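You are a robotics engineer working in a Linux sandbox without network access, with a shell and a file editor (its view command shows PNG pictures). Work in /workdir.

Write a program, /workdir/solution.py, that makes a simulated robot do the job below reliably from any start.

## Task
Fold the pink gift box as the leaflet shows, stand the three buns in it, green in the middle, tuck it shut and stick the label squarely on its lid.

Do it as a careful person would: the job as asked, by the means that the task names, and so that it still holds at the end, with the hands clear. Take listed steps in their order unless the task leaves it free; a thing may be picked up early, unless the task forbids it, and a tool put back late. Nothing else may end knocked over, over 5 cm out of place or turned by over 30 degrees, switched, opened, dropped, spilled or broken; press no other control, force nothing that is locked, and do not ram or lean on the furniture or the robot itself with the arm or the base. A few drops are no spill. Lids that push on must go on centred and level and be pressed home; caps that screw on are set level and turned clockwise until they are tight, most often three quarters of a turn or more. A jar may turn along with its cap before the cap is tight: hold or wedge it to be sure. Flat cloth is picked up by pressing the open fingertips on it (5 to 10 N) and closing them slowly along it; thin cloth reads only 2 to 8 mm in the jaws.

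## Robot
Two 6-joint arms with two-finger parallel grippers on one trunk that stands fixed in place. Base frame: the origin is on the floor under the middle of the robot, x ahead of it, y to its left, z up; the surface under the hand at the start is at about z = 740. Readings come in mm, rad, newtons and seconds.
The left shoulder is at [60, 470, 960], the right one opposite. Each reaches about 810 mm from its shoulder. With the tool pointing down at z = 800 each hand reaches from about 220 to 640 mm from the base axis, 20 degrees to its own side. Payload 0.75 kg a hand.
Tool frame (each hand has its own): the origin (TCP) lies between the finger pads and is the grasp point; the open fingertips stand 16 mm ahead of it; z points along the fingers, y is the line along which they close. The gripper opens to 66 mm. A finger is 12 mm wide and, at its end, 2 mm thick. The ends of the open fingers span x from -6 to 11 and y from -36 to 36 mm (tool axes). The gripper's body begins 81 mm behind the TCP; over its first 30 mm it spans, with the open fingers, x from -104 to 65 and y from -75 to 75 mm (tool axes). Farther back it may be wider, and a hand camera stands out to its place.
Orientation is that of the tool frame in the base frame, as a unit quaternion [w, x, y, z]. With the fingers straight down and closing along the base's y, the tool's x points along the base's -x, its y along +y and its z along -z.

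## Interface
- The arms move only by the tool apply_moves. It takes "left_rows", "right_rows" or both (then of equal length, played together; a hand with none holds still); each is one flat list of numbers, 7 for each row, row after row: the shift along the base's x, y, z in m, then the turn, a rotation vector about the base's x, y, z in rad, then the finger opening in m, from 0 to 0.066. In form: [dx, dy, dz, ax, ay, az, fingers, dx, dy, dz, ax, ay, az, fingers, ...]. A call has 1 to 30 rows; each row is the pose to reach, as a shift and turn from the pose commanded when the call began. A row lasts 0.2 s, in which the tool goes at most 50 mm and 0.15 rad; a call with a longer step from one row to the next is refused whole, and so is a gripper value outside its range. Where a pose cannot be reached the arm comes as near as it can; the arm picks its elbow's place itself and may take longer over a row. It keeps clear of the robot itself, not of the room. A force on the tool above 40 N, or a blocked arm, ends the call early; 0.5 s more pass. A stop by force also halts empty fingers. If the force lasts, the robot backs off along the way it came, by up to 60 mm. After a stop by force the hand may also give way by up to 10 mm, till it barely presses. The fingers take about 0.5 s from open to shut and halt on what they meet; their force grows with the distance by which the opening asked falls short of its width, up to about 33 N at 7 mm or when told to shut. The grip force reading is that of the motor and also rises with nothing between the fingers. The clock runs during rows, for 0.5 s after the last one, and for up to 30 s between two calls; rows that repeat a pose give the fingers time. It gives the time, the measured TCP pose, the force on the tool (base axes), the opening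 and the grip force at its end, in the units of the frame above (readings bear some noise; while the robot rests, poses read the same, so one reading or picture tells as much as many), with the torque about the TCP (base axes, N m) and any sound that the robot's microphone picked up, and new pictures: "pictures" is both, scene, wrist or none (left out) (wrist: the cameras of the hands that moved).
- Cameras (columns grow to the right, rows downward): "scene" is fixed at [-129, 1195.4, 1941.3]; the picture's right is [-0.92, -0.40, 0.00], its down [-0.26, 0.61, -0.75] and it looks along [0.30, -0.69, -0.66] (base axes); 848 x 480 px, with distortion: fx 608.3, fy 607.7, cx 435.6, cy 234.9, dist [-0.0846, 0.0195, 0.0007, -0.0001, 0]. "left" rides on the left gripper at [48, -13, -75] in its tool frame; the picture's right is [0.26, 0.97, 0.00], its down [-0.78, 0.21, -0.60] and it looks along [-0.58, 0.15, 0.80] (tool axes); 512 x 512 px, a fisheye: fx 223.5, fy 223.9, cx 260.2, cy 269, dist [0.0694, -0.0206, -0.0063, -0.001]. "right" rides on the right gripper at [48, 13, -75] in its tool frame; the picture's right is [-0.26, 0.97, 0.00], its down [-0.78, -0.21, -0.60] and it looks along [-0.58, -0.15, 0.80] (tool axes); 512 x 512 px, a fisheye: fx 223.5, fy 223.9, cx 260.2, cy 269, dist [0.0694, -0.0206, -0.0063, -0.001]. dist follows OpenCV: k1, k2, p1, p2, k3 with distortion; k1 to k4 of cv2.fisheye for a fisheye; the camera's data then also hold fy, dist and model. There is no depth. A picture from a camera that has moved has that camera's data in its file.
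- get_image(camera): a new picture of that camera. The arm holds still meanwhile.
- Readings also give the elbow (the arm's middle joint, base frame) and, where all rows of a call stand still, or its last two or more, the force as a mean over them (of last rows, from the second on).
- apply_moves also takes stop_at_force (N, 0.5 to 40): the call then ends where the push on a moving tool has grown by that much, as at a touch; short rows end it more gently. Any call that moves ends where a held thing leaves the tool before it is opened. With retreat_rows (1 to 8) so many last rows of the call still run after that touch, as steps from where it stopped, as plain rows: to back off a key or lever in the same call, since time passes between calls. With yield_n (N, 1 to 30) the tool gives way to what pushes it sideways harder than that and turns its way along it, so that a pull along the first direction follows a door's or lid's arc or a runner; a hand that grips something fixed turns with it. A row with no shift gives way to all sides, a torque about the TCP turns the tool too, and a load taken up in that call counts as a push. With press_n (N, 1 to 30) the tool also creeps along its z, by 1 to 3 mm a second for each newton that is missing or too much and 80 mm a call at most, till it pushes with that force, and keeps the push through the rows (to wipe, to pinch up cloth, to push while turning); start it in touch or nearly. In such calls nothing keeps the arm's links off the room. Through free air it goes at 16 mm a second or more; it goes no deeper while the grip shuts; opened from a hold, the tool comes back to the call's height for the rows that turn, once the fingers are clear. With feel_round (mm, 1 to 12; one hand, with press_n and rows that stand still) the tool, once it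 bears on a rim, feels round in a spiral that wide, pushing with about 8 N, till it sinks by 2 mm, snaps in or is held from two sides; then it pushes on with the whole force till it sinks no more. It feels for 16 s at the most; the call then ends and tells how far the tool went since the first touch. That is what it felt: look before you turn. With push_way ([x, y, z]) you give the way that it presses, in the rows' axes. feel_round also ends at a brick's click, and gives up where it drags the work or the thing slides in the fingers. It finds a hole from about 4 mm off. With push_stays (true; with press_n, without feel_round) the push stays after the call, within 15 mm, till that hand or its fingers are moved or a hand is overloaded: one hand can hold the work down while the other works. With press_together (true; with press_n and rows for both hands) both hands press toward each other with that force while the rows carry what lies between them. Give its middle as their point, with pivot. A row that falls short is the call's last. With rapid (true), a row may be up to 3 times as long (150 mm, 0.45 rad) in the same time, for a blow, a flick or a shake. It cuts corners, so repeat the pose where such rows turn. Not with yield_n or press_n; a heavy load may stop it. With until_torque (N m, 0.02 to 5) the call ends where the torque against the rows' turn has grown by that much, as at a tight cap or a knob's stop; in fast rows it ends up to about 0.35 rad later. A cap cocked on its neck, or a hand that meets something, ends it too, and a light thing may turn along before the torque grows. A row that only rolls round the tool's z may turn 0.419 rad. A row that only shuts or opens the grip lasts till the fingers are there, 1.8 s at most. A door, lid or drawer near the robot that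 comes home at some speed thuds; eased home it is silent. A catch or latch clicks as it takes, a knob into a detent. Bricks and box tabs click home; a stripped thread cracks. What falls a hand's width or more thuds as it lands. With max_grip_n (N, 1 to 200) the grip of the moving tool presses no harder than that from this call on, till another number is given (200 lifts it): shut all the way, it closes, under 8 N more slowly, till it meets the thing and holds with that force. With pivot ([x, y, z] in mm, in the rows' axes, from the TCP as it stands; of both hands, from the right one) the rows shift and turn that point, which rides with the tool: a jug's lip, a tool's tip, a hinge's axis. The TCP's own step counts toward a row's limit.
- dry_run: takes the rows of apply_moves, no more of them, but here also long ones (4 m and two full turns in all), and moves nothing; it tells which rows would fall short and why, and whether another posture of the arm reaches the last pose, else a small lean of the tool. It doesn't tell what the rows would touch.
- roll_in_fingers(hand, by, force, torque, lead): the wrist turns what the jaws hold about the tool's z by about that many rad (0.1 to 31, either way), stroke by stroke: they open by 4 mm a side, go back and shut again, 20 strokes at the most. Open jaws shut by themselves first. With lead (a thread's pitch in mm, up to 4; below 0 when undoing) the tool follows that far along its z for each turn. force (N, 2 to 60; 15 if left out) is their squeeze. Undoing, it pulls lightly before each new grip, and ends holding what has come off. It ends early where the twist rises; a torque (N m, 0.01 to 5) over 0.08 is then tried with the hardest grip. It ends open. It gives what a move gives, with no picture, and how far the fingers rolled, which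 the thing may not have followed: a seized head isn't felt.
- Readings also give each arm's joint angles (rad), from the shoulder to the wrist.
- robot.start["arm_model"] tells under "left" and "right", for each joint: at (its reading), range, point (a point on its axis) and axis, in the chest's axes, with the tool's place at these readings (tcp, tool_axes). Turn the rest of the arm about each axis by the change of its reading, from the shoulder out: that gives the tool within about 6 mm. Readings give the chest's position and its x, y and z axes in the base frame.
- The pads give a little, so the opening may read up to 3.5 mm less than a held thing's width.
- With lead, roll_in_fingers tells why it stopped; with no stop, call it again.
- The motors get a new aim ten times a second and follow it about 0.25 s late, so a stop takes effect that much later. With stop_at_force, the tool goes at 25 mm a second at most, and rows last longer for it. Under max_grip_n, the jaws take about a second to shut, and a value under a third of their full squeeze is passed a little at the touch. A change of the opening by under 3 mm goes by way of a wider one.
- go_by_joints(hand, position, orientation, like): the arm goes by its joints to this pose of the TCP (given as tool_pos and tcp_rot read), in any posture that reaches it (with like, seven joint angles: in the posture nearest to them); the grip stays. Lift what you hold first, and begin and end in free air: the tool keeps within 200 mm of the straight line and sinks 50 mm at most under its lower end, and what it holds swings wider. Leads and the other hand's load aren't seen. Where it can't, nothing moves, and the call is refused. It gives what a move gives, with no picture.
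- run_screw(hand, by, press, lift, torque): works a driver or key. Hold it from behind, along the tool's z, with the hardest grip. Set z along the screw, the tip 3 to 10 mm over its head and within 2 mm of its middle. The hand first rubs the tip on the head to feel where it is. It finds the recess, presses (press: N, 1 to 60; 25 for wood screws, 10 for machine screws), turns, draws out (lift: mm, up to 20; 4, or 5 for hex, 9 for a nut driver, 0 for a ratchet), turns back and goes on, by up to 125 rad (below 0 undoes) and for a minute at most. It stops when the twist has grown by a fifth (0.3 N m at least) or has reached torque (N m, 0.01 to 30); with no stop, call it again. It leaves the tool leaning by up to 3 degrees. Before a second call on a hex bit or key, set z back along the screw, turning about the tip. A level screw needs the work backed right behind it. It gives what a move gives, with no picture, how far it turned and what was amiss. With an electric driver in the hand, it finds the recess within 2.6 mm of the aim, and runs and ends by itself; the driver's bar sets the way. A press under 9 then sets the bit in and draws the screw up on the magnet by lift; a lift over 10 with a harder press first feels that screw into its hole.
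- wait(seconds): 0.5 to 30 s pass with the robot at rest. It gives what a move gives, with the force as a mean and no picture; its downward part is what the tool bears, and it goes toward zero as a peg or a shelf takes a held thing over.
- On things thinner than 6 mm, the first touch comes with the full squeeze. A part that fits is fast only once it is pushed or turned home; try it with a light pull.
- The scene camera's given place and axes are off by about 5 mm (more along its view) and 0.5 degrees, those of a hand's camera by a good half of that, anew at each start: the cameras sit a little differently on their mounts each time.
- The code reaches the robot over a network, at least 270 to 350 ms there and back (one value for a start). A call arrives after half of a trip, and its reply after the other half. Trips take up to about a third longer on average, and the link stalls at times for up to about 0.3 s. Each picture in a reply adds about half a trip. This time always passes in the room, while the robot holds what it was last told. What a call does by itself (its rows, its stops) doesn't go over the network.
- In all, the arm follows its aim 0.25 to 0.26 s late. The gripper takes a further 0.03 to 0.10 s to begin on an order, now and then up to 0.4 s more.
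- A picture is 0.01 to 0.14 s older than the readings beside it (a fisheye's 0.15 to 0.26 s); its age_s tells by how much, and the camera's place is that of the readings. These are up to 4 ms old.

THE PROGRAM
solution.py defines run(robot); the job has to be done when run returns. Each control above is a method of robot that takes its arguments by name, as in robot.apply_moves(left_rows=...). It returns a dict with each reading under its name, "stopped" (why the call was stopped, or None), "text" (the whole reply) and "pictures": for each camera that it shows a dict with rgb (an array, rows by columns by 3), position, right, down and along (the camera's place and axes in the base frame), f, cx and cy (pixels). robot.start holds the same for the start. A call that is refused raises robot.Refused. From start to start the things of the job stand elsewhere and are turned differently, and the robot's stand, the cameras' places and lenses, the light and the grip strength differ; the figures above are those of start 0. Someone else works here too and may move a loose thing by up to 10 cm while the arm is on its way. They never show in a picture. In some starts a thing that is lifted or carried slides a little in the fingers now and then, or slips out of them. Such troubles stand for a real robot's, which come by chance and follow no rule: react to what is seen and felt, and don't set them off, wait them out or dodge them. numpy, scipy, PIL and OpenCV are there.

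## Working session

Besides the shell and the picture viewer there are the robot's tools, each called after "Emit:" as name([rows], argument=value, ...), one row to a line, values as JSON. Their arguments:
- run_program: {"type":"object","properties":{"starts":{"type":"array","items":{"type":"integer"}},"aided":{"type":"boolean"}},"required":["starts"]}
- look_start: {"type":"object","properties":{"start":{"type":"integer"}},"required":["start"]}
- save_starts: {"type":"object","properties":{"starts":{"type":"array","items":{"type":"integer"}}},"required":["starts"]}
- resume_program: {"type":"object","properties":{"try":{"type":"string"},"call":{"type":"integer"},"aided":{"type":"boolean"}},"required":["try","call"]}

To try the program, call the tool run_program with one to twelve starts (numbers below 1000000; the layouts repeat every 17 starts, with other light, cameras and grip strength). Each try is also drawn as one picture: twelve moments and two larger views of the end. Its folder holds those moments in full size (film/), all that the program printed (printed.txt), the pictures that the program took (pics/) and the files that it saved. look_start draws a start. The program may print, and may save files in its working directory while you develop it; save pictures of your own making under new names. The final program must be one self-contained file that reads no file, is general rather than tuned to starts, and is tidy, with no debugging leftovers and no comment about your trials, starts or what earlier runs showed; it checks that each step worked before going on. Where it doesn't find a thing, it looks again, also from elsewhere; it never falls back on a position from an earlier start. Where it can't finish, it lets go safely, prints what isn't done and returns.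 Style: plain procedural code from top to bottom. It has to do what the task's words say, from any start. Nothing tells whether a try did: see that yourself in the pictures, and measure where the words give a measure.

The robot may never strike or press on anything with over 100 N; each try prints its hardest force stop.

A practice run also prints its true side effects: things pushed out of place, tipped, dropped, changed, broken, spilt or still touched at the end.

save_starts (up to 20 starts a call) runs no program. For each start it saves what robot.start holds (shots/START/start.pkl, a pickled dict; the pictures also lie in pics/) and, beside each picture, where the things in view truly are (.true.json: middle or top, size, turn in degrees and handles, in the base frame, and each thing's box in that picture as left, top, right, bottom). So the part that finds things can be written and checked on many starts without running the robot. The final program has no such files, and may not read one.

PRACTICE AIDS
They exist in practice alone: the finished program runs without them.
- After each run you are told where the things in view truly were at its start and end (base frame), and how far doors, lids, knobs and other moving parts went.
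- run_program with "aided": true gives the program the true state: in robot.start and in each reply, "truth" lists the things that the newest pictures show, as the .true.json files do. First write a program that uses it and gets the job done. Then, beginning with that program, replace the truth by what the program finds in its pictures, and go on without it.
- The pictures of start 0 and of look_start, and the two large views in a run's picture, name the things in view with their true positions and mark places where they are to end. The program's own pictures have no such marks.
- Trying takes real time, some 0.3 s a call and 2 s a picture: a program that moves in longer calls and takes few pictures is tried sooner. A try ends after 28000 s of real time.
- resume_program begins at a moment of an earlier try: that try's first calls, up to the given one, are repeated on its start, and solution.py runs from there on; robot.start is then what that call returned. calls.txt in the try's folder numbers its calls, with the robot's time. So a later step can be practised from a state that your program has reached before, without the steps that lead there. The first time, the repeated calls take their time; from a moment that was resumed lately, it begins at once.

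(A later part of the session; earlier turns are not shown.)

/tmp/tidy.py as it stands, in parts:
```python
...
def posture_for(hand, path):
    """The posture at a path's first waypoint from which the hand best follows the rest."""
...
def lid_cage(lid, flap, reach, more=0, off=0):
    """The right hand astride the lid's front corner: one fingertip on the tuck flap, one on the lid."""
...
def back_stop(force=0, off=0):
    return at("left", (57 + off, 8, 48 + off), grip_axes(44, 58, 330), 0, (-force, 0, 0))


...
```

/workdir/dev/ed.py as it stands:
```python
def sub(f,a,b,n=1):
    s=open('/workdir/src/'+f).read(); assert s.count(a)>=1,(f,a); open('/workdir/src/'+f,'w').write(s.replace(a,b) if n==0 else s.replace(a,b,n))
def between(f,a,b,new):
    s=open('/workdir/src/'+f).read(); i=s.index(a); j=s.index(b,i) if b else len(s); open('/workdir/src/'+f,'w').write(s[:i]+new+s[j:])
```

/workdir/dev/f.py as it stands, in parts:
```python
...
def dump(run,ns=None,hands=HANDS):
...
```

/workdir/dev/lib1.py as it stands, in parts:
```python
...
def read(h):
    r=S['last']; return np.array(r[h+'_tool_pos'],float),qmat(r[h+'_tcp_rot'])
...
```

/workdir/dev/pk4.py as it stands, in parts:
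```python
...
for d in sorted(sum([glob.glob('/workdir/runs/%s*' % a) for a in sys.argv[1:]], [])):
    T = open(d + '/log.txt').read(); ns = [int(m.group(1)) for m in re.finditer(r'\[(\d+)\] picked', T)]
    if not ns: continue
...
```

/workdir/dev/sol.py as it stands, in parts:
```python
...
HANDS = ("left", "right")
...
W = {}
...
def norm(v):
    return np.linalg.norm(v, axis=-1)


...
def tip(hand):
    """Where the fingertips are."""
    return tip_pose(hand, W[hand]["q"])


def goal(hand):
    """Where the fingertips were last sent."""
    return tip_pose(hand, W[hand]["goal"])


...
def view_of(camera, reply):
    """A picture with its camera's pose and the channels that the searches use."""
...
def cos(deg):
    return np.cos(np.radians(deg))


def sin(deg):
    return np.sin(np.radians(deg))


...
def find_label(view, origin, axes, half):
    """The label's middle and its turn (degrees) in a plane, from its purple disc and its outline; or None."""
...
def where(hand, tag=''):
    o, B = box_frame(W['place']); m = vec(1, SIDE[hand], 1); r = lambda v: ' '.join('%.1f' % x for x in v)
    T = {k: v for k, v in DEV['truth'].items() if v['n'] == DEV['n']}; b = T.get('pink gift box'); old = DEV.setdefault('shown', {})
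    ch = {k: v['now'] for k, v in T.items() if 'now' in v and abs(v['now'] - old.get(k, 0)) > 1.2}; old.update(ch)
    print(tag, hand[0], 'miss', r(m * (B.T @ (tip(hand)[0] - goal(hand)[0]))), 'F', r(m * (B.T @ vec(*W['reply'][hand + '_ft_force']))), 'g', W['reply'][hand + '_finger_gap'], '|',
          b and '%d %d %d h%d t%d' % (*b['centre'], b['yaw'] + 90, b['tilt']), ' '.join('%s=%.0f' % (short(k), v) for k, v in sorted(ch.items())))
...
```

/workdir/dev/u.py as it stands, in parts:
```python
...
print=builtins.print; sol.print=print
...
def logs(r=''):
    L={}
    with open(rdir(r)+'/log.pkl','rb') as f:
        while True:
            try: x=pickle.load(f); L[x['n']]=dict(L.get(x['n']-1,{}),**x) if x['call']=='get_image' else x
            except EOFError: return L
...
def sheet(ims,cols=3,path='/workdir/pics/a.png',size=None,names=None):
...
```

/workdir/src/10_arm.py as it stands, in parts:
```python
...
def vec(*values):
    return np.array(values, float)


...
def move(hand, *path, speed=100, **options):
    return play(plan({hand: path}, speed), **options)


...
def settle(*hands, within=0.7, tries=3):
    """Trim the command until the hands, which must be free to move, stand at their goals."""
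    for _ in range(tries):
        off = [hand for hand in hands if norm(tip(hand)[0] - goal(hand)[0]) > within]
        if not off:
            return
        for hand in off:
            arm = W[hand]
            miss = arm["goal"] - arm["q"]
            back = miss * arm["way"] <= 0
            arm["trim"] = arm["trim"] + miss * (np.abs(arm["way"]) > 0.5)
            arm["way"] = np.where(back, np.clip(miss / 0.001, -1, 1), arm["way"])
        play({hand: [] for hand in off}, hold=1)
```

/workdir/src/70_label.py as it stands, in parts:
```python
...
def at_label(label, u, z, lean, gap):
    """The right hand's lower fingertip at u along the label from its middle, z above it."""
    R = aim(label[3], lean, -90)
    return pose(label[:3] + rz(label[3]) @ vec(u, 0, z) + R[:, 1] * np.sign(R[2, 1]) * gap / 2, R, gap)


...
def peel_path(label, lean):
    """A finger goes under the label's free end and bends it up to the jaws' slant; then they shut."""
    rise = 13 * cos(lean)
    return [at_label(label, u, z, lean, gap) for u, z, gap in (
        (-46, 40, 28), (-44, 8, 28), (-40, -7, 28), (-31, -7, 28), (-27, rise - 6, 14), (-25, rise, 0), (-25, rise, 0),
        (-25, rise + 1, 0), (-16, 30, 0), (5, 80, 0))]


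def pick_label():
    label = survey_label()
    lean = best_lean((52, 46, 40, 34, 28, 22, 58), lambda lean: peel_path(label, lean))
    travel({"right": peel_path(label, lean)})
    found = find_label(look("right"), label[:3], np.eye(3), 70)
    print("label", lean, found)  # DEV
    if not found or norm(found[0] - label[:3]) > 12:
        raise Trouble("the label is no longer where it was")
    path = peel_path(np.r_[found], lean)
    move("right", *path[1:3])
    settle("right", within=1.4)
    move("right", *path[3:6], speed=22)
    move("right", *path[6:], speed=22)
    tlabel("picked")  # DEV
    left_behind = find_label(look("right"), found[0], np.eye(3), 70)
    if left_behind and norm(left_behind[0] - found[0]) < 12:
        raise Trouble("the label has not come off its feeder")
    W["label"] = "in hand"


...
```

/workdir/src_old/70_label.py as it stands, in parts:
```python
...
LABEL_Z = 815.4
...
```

```bash
cd /workdir/dev; cat > cr.py <<'E'
from u import *
L=logs(sys.argv[1]); sheet([L[n]['pictures']['right']['rgb'][130:330,170:370] for n in L if L[n]['call']=='get_image'][:8],4,size=380)
E
python3 cr.py 075
```

```text
(no output)
```

View /workdir/pics/a.png

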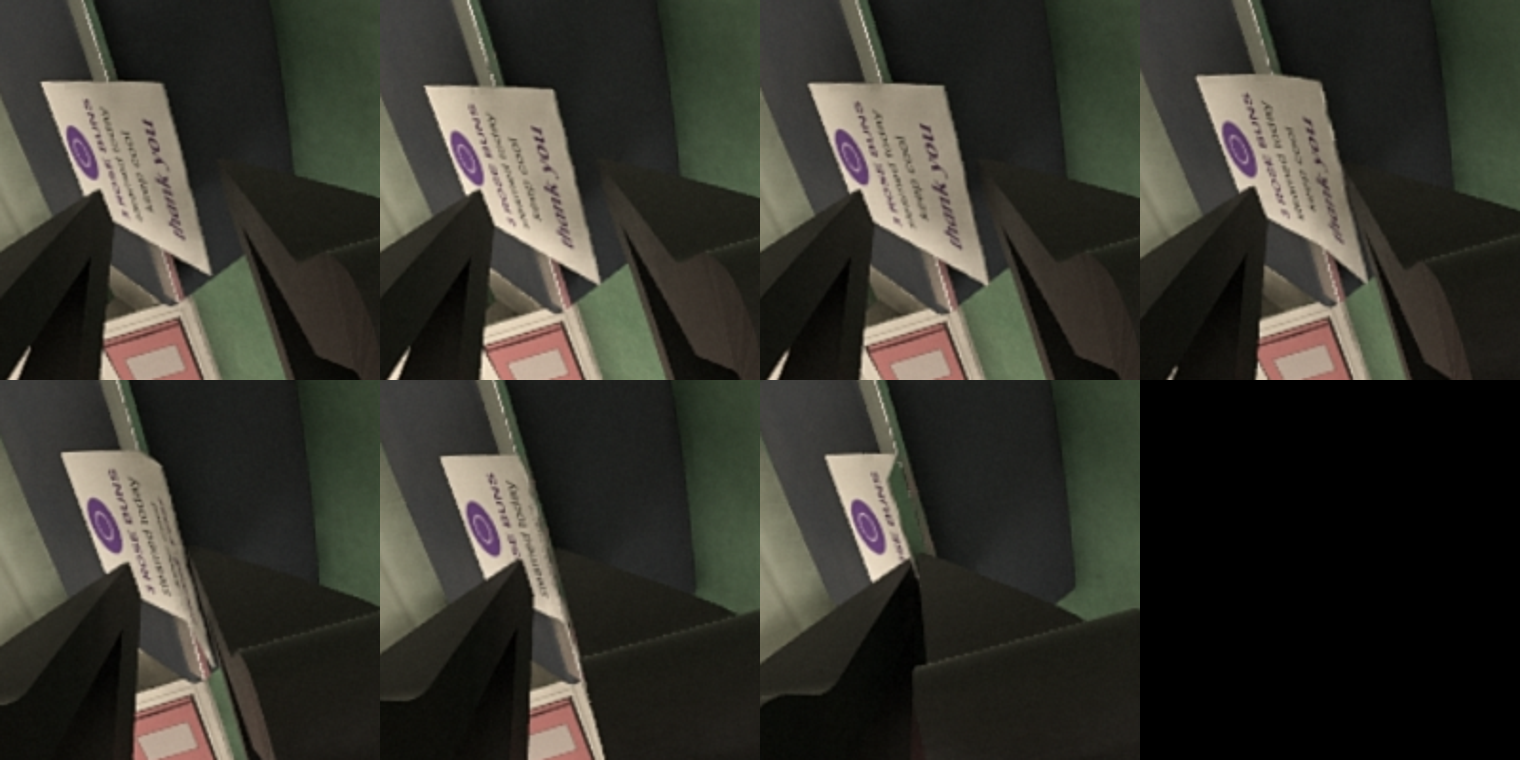

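```bash
cd /workdir/dev; python3 - <<'E'
from u import *
np.set_printoptions(precision=1, suppress=True, linewidth=200)
for r,a,b in (('45',392,399),('43',352,359),('41',413,420)):
    L=logs('074_start'+r)
    for k in range(a,b):
        x=L[k]; A=W['right']=x['arms']['right']
        if x['call']=='apply_moves': print(r,k, tip('right')[0]-goal('right')[0], x['right_ft_force'], 'dq',(A['q']-A['goal'])*1000, 'way',A['way'], 'trim',A['trim']*1000, A['drift'])
E
```

```text
45 392 [-4.3 -0.6 -0.3] [1.0, 2.5, -0.8] dq [ 10.2 -11.2  10.    9.3  -0.1   5.1] way [ 1. -1.  1. -1. -1.  1.] trim [0. 0. 0. 0. 0. 0.] 1
45 394 [-1.5 -0.6 -3.5] [-0.8, 0.9, 1.5] dq [ 7.1 15.7  0.8 -8.6 -0.1 20.7] way [-1.  1.  1. -1. -1.  1.] trim [0. 0. 0. 0. 0. 0.] 2
45 395 [0.5 1.1 1.7] [-0.1, -0.8, -2.8] dq [ -0.3  -6.8  -1.1   2.9   0.1 -12.9] way [-1.  -1.  -0.8  1.   0.1 -1. ] trim [ -7.1 -15.7  -0.8   8.6   0.1 -20.7] 2
45 396 [-0.9 -1.5 -1.6] [0.1, -0.4, 1.0] dq [-0.7  4.1  3.6 -1.7 -2.1  9.6] way [ 0.3  1.   1.  -1.  -0.1  1. ] trim [-6.8 -8.9  0.2  5.6  0.1 -7.8] 2
45 397 [1.  1.4 3.5] [0.5, -0.1, -3.0] dq [  2.5 -11.5  -2.5   1.6   6.8  -2.2] way [ 0.3 -1.  -1.   1.   1.  -1. ] trim [ -6.8 -13.   -3.4   7.4   0.1 -17.4] 2
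45 398 [2.3 1.7 4.4] [1.4, 2.7, -1.3] dq [ -1.8 -15.3  -1.8  -4.5   1.9  -5.5] way [ 1.  -1.   0.8  1.   1.  -1. ] trim [ -6.8 -13.   -3.4   7.4   0.1 -17.4] 2
43 352 [-0.8 -0.6 -1.9] [0.2, 0.9, 2.5] dq [ 2.5  1.  -2.4  8.3 14.  -8.2] way [-1.  1.  1. -1. -1. -1.] trim [0. 0. 0. 0. 0. 0.] 16
43 354 [-2.7 -0.8 -2.8] [-2.5, -1.3, 2.3] dq [ 2.4  6.   6.3  9.8 -4.7  1.2] way [ 1.  1. -1.  1. -1. -1.] trim [0. 0. 0. 0. 0. 0.] 17
43 355 [2.1 0.4 5.2] [-1.4, 0.0, -3.1] dq [ -3.3 -17.6  -2.5 -11.2   9.6  -4.1] way [-1. -1. -1. -1.  1. -1.] trim [-2.4 -6.  -6.3 -9.8  4.7 -1.2] 17
43 356 [-0.2 -0.3 -2.5] [0.5, -0.3, 1.8] dq [ 1.5  8.4 -2.3  6.1  0.8  3. ] way [ 1.  1.  1.  1. -1.  1.] trim [ 0.9 11.6 -3.8  1.4 -4.8  2.9] 17
43 357 [1.6 0.1 2.6] [1.7, 1.4, -2.8] dq [ -4.8  -5.7  -2.1 -11.3  -0.5   6. ] way [-1. -1.  1. -1. -1. -1.] trim [-0.6  3.3 -1.5 -4.6 -5.7 -0.1] 17
43 358 [1.4 1.1 3. ] [2.1, 1.9, -1.7] dq [-0.  -6.8 -1.3 -6.8 -1.5  4.7] way [-1. -1.  1. -1. -1.  1.] trim [-0.6  3.3 -1.5 -4.6 -5.7 -0.1] 17
41 413 [ 1.2  2.7 -0.1] [2.3, 1.6, 0.5] dq [-0.4  9.  -9.   5.7 -3.5  4.7] way [ 1. -1.  1. -1. -1.  1.] trim [0. 0. 0. 0. 0. 0.] 19
41 415 [-1.2 -1.3 -1.9] [-0.2, 1.6, 2.1] dq [ 1.1  7.8  2.7 -6.4  1.  12.5] way [-1.  1.  1. -1. -1.  1.] trim [0. 0. 0. 0. 0. 0.] 20
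41 416 [ 1.4 -0.3  2.1] [-0.9, -0.4, -2.9] dq [ -6.5  -9.8  -1.7   9.2  -0.6 -11.8] way [-1. -1. -1.  1. -1. -1.] trim [ -1.1  -7.8  -2.7   6.4  -1.  -12.5] 20
41 417 [-0.4 -0.3 -2.7] [1.3, 0.2, 1.0] dq [ -2.3  12.8   1.5 -20.8  -5.3  16.1] way [ 1.   1.   1.  -1.   0.6  1. ] trim [ 5.4  2.  -1.  -2.8 -0.4 -0.7] 20
41 418 [-0.1  1.5  2.3] [-0.3, -0.9, -2.1] dq [  2.9 -13.5  -1.   19.5  -0.7 -22.6] way [ 1.  -1.  -1.   1.   0.6 -1. ] trim [  7.8 -10.8  -2.5  18.    4.9 -16.7] 20
41 419 [1.2 2.1 2.6] [3.4, 1.0, -3.0] dq [  0.9 -10.5  -2.5   4.9  -2.   -6.1] way [ 1. -1.  1.  1.  1. -1.] trim [  7.8 -10.8  -2.5  18.    4.9 -16.7] 20
```

```bash
cd /workdir/dev; cat > se.py <<'E'
from u import *
np.set_printoptions(precision=2, suppress=True, linewidth=200)
S = []; R = []
for d in sorted(glob.glob('/workdir/runs/%s*' % sys.argv[1])):
    L = logs(d); s = ''
    for h in HANDS:
        seq = []
        for k in sorted(L)[1:]:
            a, b = L[k - 1]['arms'][h], L[k]['arms'][h]
            st = L[k]['call'] == 'apply_moves' and np.allclose(a['goal'], b['goal']) and (a['trim'] != b['trim']).any() and b['trim'].any()
            W[h] = a; m0 = norm(tip(h)[0] - goal(h)[0]); W[h] = b; m1 = norm(tip(h)[0] - goal(h)[0])
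            if st:
                seq = (seq or [m0]) + [m1]
                R.append((a['goal'] - a['q'], a['way'], b['way'], b['trim'] - a['trim'], b['q'] - a['q']))
            elif seq: S.append(seq); seq = []
for n in (2, 3, 4):
    A = np.array([s for s in S if len(s) == n]); print(len(A), A.mean(0), A.max(0))
R = np.array(R); pickle.dump(R, open('/tmp/se.pkl', 'wb'))
for j in range(6):
    miss, w0, w1, dt, dq = R[:, :, j].T
    rev = (w0 * w1 < -0.9); fw = (w0 * w1 > 0.9); s = np.sign(miss)
    print(j, 'rev', rev.sum(), np.polyfit(np.abs(miss[rev]) * 1e3, (dq * s)[rev] * 1e3, 1), np.percentile((dq - miss)[rev] * s[rev] * 1e3, (10, 50, 90)), 'fwd', fw.sum(), np.polyfit(np.abs(miss[fw]) * 1e3, (dq * s)[fw] * 1e3, 1), np.percentile((dq - miss)[fw] * s[fw] * 1e3, (10, 50, 90)))
E
python3 se.py 074
```

```text
38 [2.5  1.16] [5.16 3.87]
29 [2.   2.2  0.99] [3.69 5.06 2.31]
98 [2.26 1.89 1.85 1.61] [4.78 5.58 5.2  4.13]
0 rev 120 [ 1.41 -0.74] [-2.32 -0.04  4.61] fwd 124 [1.07 0.45] [-1.26  0.15  2.83]
1 rev 154 [ 1.71 -2.14] [-4.07 -0.35  6.93] fwd 192 [1.18 1.09] [-1.18  1.38  4.76]
2 rev 170 [0.96 0.81] [-4.31  0.2   5.85] fwd 168 [1.14 1.51] [-2.03  1.    7.56]
3 rev 175 [ 1.39 -1.39] [-4.78  0.55  8.54] fwd 179 [1.1 2.5] [-2.54  2.83  9.06]
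4 rev 171 [1.23 0.4 ] [-4.08  1.56  6.74] fwd 166 [1.41 0.7 ] [-2.89  1.84  8.25]
5 rev 179 [ 1.6  -1.81] [-5.16  1.22 11.09] fwd 173 [1.2  2.38] [-2.91  3.   11.35]
```

```bash
cd /workdir; cat > /tmp/e.py <<'E'
import sys; sys.path.insert(0,'/workdir/dev')
from ed import *
sub('10_arm.py','''arm["trim"] + miss * (np.abs(arm["way"]) > 0.5)''','''arm["trim"] + np.where(back, 0.5, 0.7) * miss * (np.abs(arm["way"]) > 0.5)''')
between('70_label.py','    rise = 13 * cos(lean)','def pick_label','''    rise, wide = 13 * cos(lean), max(28, 19 / sin(lean))
    touch = vec(-35, 0) + 10 * vec(sin(lean), -cos(lean))
    under = touch - 4 * vec(cos(lean), sin(lean))
    return [at_label(label, u, z, lean, gap) for u, z, gap in (
        (-46, 40, wide), (-44, 8, wide), (-42, under[1], wide), (*under, wide), (*touch, wide),
        (touch[0] + 1, rise - 7, wide), (-25, rise, 0), (-16, 30, 0), (5, 80, 0))]


''')
sub('70_label.py','''    move("right", *path[6:], speed=22)
''','''    # The jaws answer sooner than the arm, so they shut only once the finger is under the label, and slowly.
    move("right", path[6], speed=10, hold=2)
    move("right", *path[7:], speed=22)
''')
sub('70_label.py','''norm(left_behind[0] - found[0]) < 12''','''norm(left_behind[0] - found[0]) < 45''')
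E
python3 /tmp/e.py; ./b.sh all.py; cd dev; python3 - <<'E'
from u import *
import re
np.set_printoptions(precision=0, suppress=True, linewidth=200)
for d in sorted(glob.glob('/workdir/runs/07[14]*')):
    T = open(d + '/log.txt').read(); L = logs(d); s=''
    for m in re.finditer(r'\[(\d+)\] (boxed|MARK buns|flap pinched|wings pinched|wings squeezed|MARK lid)', T):
        if m.group(2)=='boxed' and s: continue
        s += ' %s' % L[int(m.group(1))]['place']
    for m in re.finditer(r'\[(\d+)\] picked', T):
        x=L[int(m.group(1))+1]; W.update(x['W']); W.update(x['arms']); p=tip('right')[0]; p[2]=LABEL_Z
        s += ' ' + 'NF'[bool(find_label(view_of('right',x),p,np.eye(3),70))]
    print(d[18:], s.replace('.',''))
E
```

```text
start19  [328   2  15] [327   3  15] [327   3  15] [342  10  15] [345  10  16] [347  22  16] N
start20  [326   0  15] [325   0  15] [325   0  15] [341   5  15] [344   8  15] [347  19  15] N
start21  [327   1  15] [327  -3  17] [327  -3  17] [339  -1  17] [339   2  17] [349 -15  17] N
start22  [326   0  15] [325   1  16] [325   1  16] [335   4  16] [334   5  16] [342 -13  15] N
start23  [327   2  15] [326  -1  15] [326  -1  15] [341   4  17] [345   4  17] [350   5  17] N
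start24  [328   1  15] [327  -1  16] [327  -1  16] [341   1  17] [343   2  16] [354 -21  15] N
start25  [330   2  15] [330  -2  16] [330  -2  16] [343   3  16] [344   3  16] [352 -12  16] N
start27  [327   0  15] [325   0  16] [325   0  16] [344   4  16] [347   6  17] [359  -6  16] N
start28  [328   1  15] [326  -2  16] [326  -2  16] [344   3  16] [347   4  16] [356  -6  16] N
start30  [324   1  15] [322  -4  16] [322  -4  16] [335  -1  16] [338   0  15] [339  12  16] F N
start32  [329   2  15] [328  -0  16] [328  -0  16] [341   3  17] [345   2  17] [356 -18  16] N
start33  [328   0  15] [327  -1  16] [327  -1  16] [342   2  16] [343   2  16] [352 -11  17] F N
start34  [326   1  15] [326   0  15] [326   0  15] [345   7  15] [348   8  15] [351  19  16] N
start35  [326   0  15] [326  -2  16] [326  -2  16] [345   3  15] [348   4  15] [360  -7  15] F F F N
start36  [327   1  15] [326  -1  15] [326  -1  15] [341   4  15] [345   5  15] [355  -7  15] F N
start37  [327   1  15] [326   3  15] [326   3  15] [354   4  15] [356   5  14] [361  17  15]
start38  [327   2  16] [326   3  15] [326   3  15] [337   4  16] [336   5  16] [340   7  16] N
start39  [329  -1  15] [328  -2  16] [328  -2  16] [342   0  17] [344   1  17] [355 -17  18] N
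start40  [325  -2  15] [323  -3  15] [323  -3  15] [341  -1  15] [343   0  15] [344  18  14] N
start41  [330   1  15] [329  -1  16] [329  -1  16] [341   0  16] [342   1  16] [346  -1  16] N
start42  [327   1  15]
start43  [326  -2  15] [327  -8  16] [327  -8  16] [340  -5  17] [342  -4  17] [352 -22  18] N
start44  [326   2  15] [326   3  16] [326   3  16] [342   6  16] [347   6  16] [358  -9  16] N
start45  [324  -0  15] [322  -1  15] [322  -1  15] [332   3  15] [332   5  15] [338  -4  15] F
```

```bash
cd /workdir; python3 dev/build.py /tmp/tidy.py; cat > /tmp/t2.py <<'E'
import sys; sys.path.insert(0,'/tmp')
from tidy import *
for h in HANDS: W[h]=dict(cal=np.zeros(18),goal=vec(0.4,-0.3,2.2,0,1.2,0.4),gap=66,push=np.zeros(3))
def ok(h,path):
    try: posture_for(h,path); return True
    except Trouble: return False
for hd in (8,15,22):
  print(hd)
  for x in range(300,381,10):
    s=''
    for y in range(-50,51,10):
        W['place']=vec(x,y,hd); lid,flap=0,45
        start, half_shut, curled, tucked = (lid, flap, 29), (max(lid, 49), flap + 16, 34), (49, 113, 35), (67, 111, 33)
        down = [lid_cage(*start, 0, off) for off in (20, 6)] + [lid_cage(*step) for step in np.linspace(start, half_shut, 8)]
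        s+=' '+'R.'[ok('right',down+[lid_cage(*tucked)])]+'L.'[ok('left',[back_stop(0,30),back_stop()])]
    print(x,s)
E
python3 /tmp/t2.py; sed -n '/^def is_off/,$p' src/35_fit.py; sed -n '/^def locate/,/^def is_off/p' src/35_fit.py | head -70
```

```text
2107 lines; undefined set() unused {'rays'} long 12
8
300  .. .. .. .. .. .. .. .. .. .. ..
310  .. .. .. .. .. .. .. .. .. .. ..
320  .. .. .. .. .. .. .. .. .. .. ..
330  .. .. .. .. .. .. .. .. .. .. ..
340  .L .. .. .. .. .. .. .. .. .. ..
350  .L .L .. .. .. .. .. .. .. .. ..
360  .L .L .L .L .. .. .. .. .. .. R.
370  .L .L .L .L .L .. .. .. .. R. R.
380  .L .L .L .L .L .L .L .. R. R. R.
15
300  .. .. .. .. .. .. .. .. .. .. ..
310  .. .. .. .. .. .. .. .. .. .. ..
320  .. .. .. .. .. .. .. .. .. .. ..
330  .. .. .. .. .. .. .. .. .. .. R.
340  .. .. .. .. .. .. .. .. .. R. R.
350  .. .. .. .. .. .. .. .. R. R. R.
360  .. .. .. .. .. .. .. R. R. R. R.
370  .. .. .. .. .. .. R. R. R. R. R.
380  .L .. .. .. .. R. R. R. R. R. R.
22
300  .. .. .. .. .. .. .. .. .. .. R.
310  .. .. .. .. .. .. .. .. .. R. R.
320  .. .. .. .. .. .. .. .. .. R. R.
330  .. .. .. .. .. .. .. .. R. R. R.
340  .. .. .. .. .. .. .. R. R. R. R.
350  .. .. .. .. .. .. R. R. R. R. R.
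360  .. .. .. .. .. R. R. R. R. R. R.
370  .. .. .. R. R. R. R. R. R. R. R.
380  .. .. R. R. R. R. R. R. R. R. R.
def is_off(place, far, turned):
    return norm((W["place"] - place)[:2]) > far or abs(W["place"][2] - place[2]) > turned


def demand(name, low, high=200):
    if not low <= W["folds"][name] <= high:
        raise Trouble("the %s stands at %d degrees" % (name, W["folds"][name]))
def locate(hand, moves=0):
    """Find the box's place and folds with a hand's camera; from more sides, if the result is vague or surprising."""
    state, views = box_state(), []
    doubted = np.r_[[False] * 3, [name in W["doubts"] for name in NAMES[1:]]]
    for k in range(-(moves == 0), 3):
        spot = lookouts(hand)[k:k + 1]
        if spot:
            travel({hand: spot})
        elif views:
            break
        views.append(add_card_channels(look(hand)))
        drawn = refine_state(views, state, np.r_[25, 25, 12, 1 + 8 * doubted[3:]], (20, 14, 9, 6))[0]
        fit, sigma, share = fit_box(views, state, [state, climb_place(views, state, 8), drawn])
        if share < 0.6 and spot:
            views = views[-1:]
            fit, sigma, share = fit_box(views, state, search_place(views, state) + [state])
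        vague = (sigma[:3] > (1.8, 1.8, 0.8)).any() or (sigma[doubted] > 5).any()
        surprising = (np.abs(fit - state)[doubted] > 8).any() or norm((fit - state)[:3]) > 25
        tfit(hand, fit, sigma, share, len(views))  # DEV
        if share > 0.55:
            W.update(place=fit[:3], folds=dict(zip(NAMES[1:], fit[3:])))
        if share > 0.6 and not vague and len(views) >= max(moves, 2 * surprising):
            break
    if share < 0.55 or (sigma[:3] > 4).any():
        raise Trouble("the box cannot be made out")
    W["doubts"] = set()


def arrive(paths):
    """Travel to where the work begins, and make sure that the box has stayed where it was."""
    travel(paths)
    state, views = box_state(), [add_card_channels(look(next(iter(paths))))]
    fit, sigma, share = refine_state(views, state, np.r_[25, 25, 12, np.full(len(NAMES) - 1, 2)], (12, 8, 5, 3, 3))
    in_view = seen_edges(views[0], state)["length"].sum() > 250
    tfit("arrive", fit, sigma, share, in_view)  # DEV
    if in_view and (share < 0.4 or (np.abs(fit - state) > 4 + 2 * sigma)[:3].any()):
        raise Trouble("the box has moved")


def is_off(place, far, turned):
```

```bash
cd /workdir && wc -l src/*.py && cat b.sh f.sh g.sh
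```

```text
   401 src/10_arm.py
   242 src/20_see.py
   116 src/30_box.py
   261 src/35_fit.py
    77 src/37_spots.py
   451 src/40_fold.py
   194 src/50_buns.py
   174 src/60_lid.py
   161 src/70_label.py
    73 src/75_run.py
   129 src/80_dev.py
  2279 total
#!/bin/bash
# dev build: b.sh experiment.py
cd /workdir; cat src/[1-7]*.py src/80_dev.py > dev/sol.py; cat dev/sol.py dev/$1 > solution.py; python3 -m py_compile solution.py
#!/bin/bash
# fake runs on layouts; output /tmp/fake/N.txt
cd /workdir; echo "$@" | tr ' ' '\n' | OMP_NUM_THREADS=1 OPENBLAS_NUM_THREADS=1 xargs -P2 -I{} sh -c 'python3 dev/fake.py {} > /tmp/fake/{}.txt 2>&1'
for n in "$@"; do echo "$n: $(tail -1 /tmp/fake/$n.txt | cut -c1-30) $(grep -h 'NOT DONE\|Error\|Trouble\|side y' /tmp/fake/$n/log.txt | cut -c1-140 | tr '\n' ';') $(grep -h 'label [0-9]' /tmp/fake/$n/log.txt | cut -c1-15)"; done
#!/bin/bash
# g.sh PATTERN [run] [width]: matching log lines of all starts of a run
cd /workdir; n=$(ls runs | tail -1 | cut -c1-3); for d in runs/${2:-$n}*; do echo "== ${d#runs/}"; grep '^\[' $d/log.txt | grep -E "$1" | sed -E "${SED:-s/ miss .* g / g /}" | cut -c1-${3:-150}; done; date +%H:%M
```

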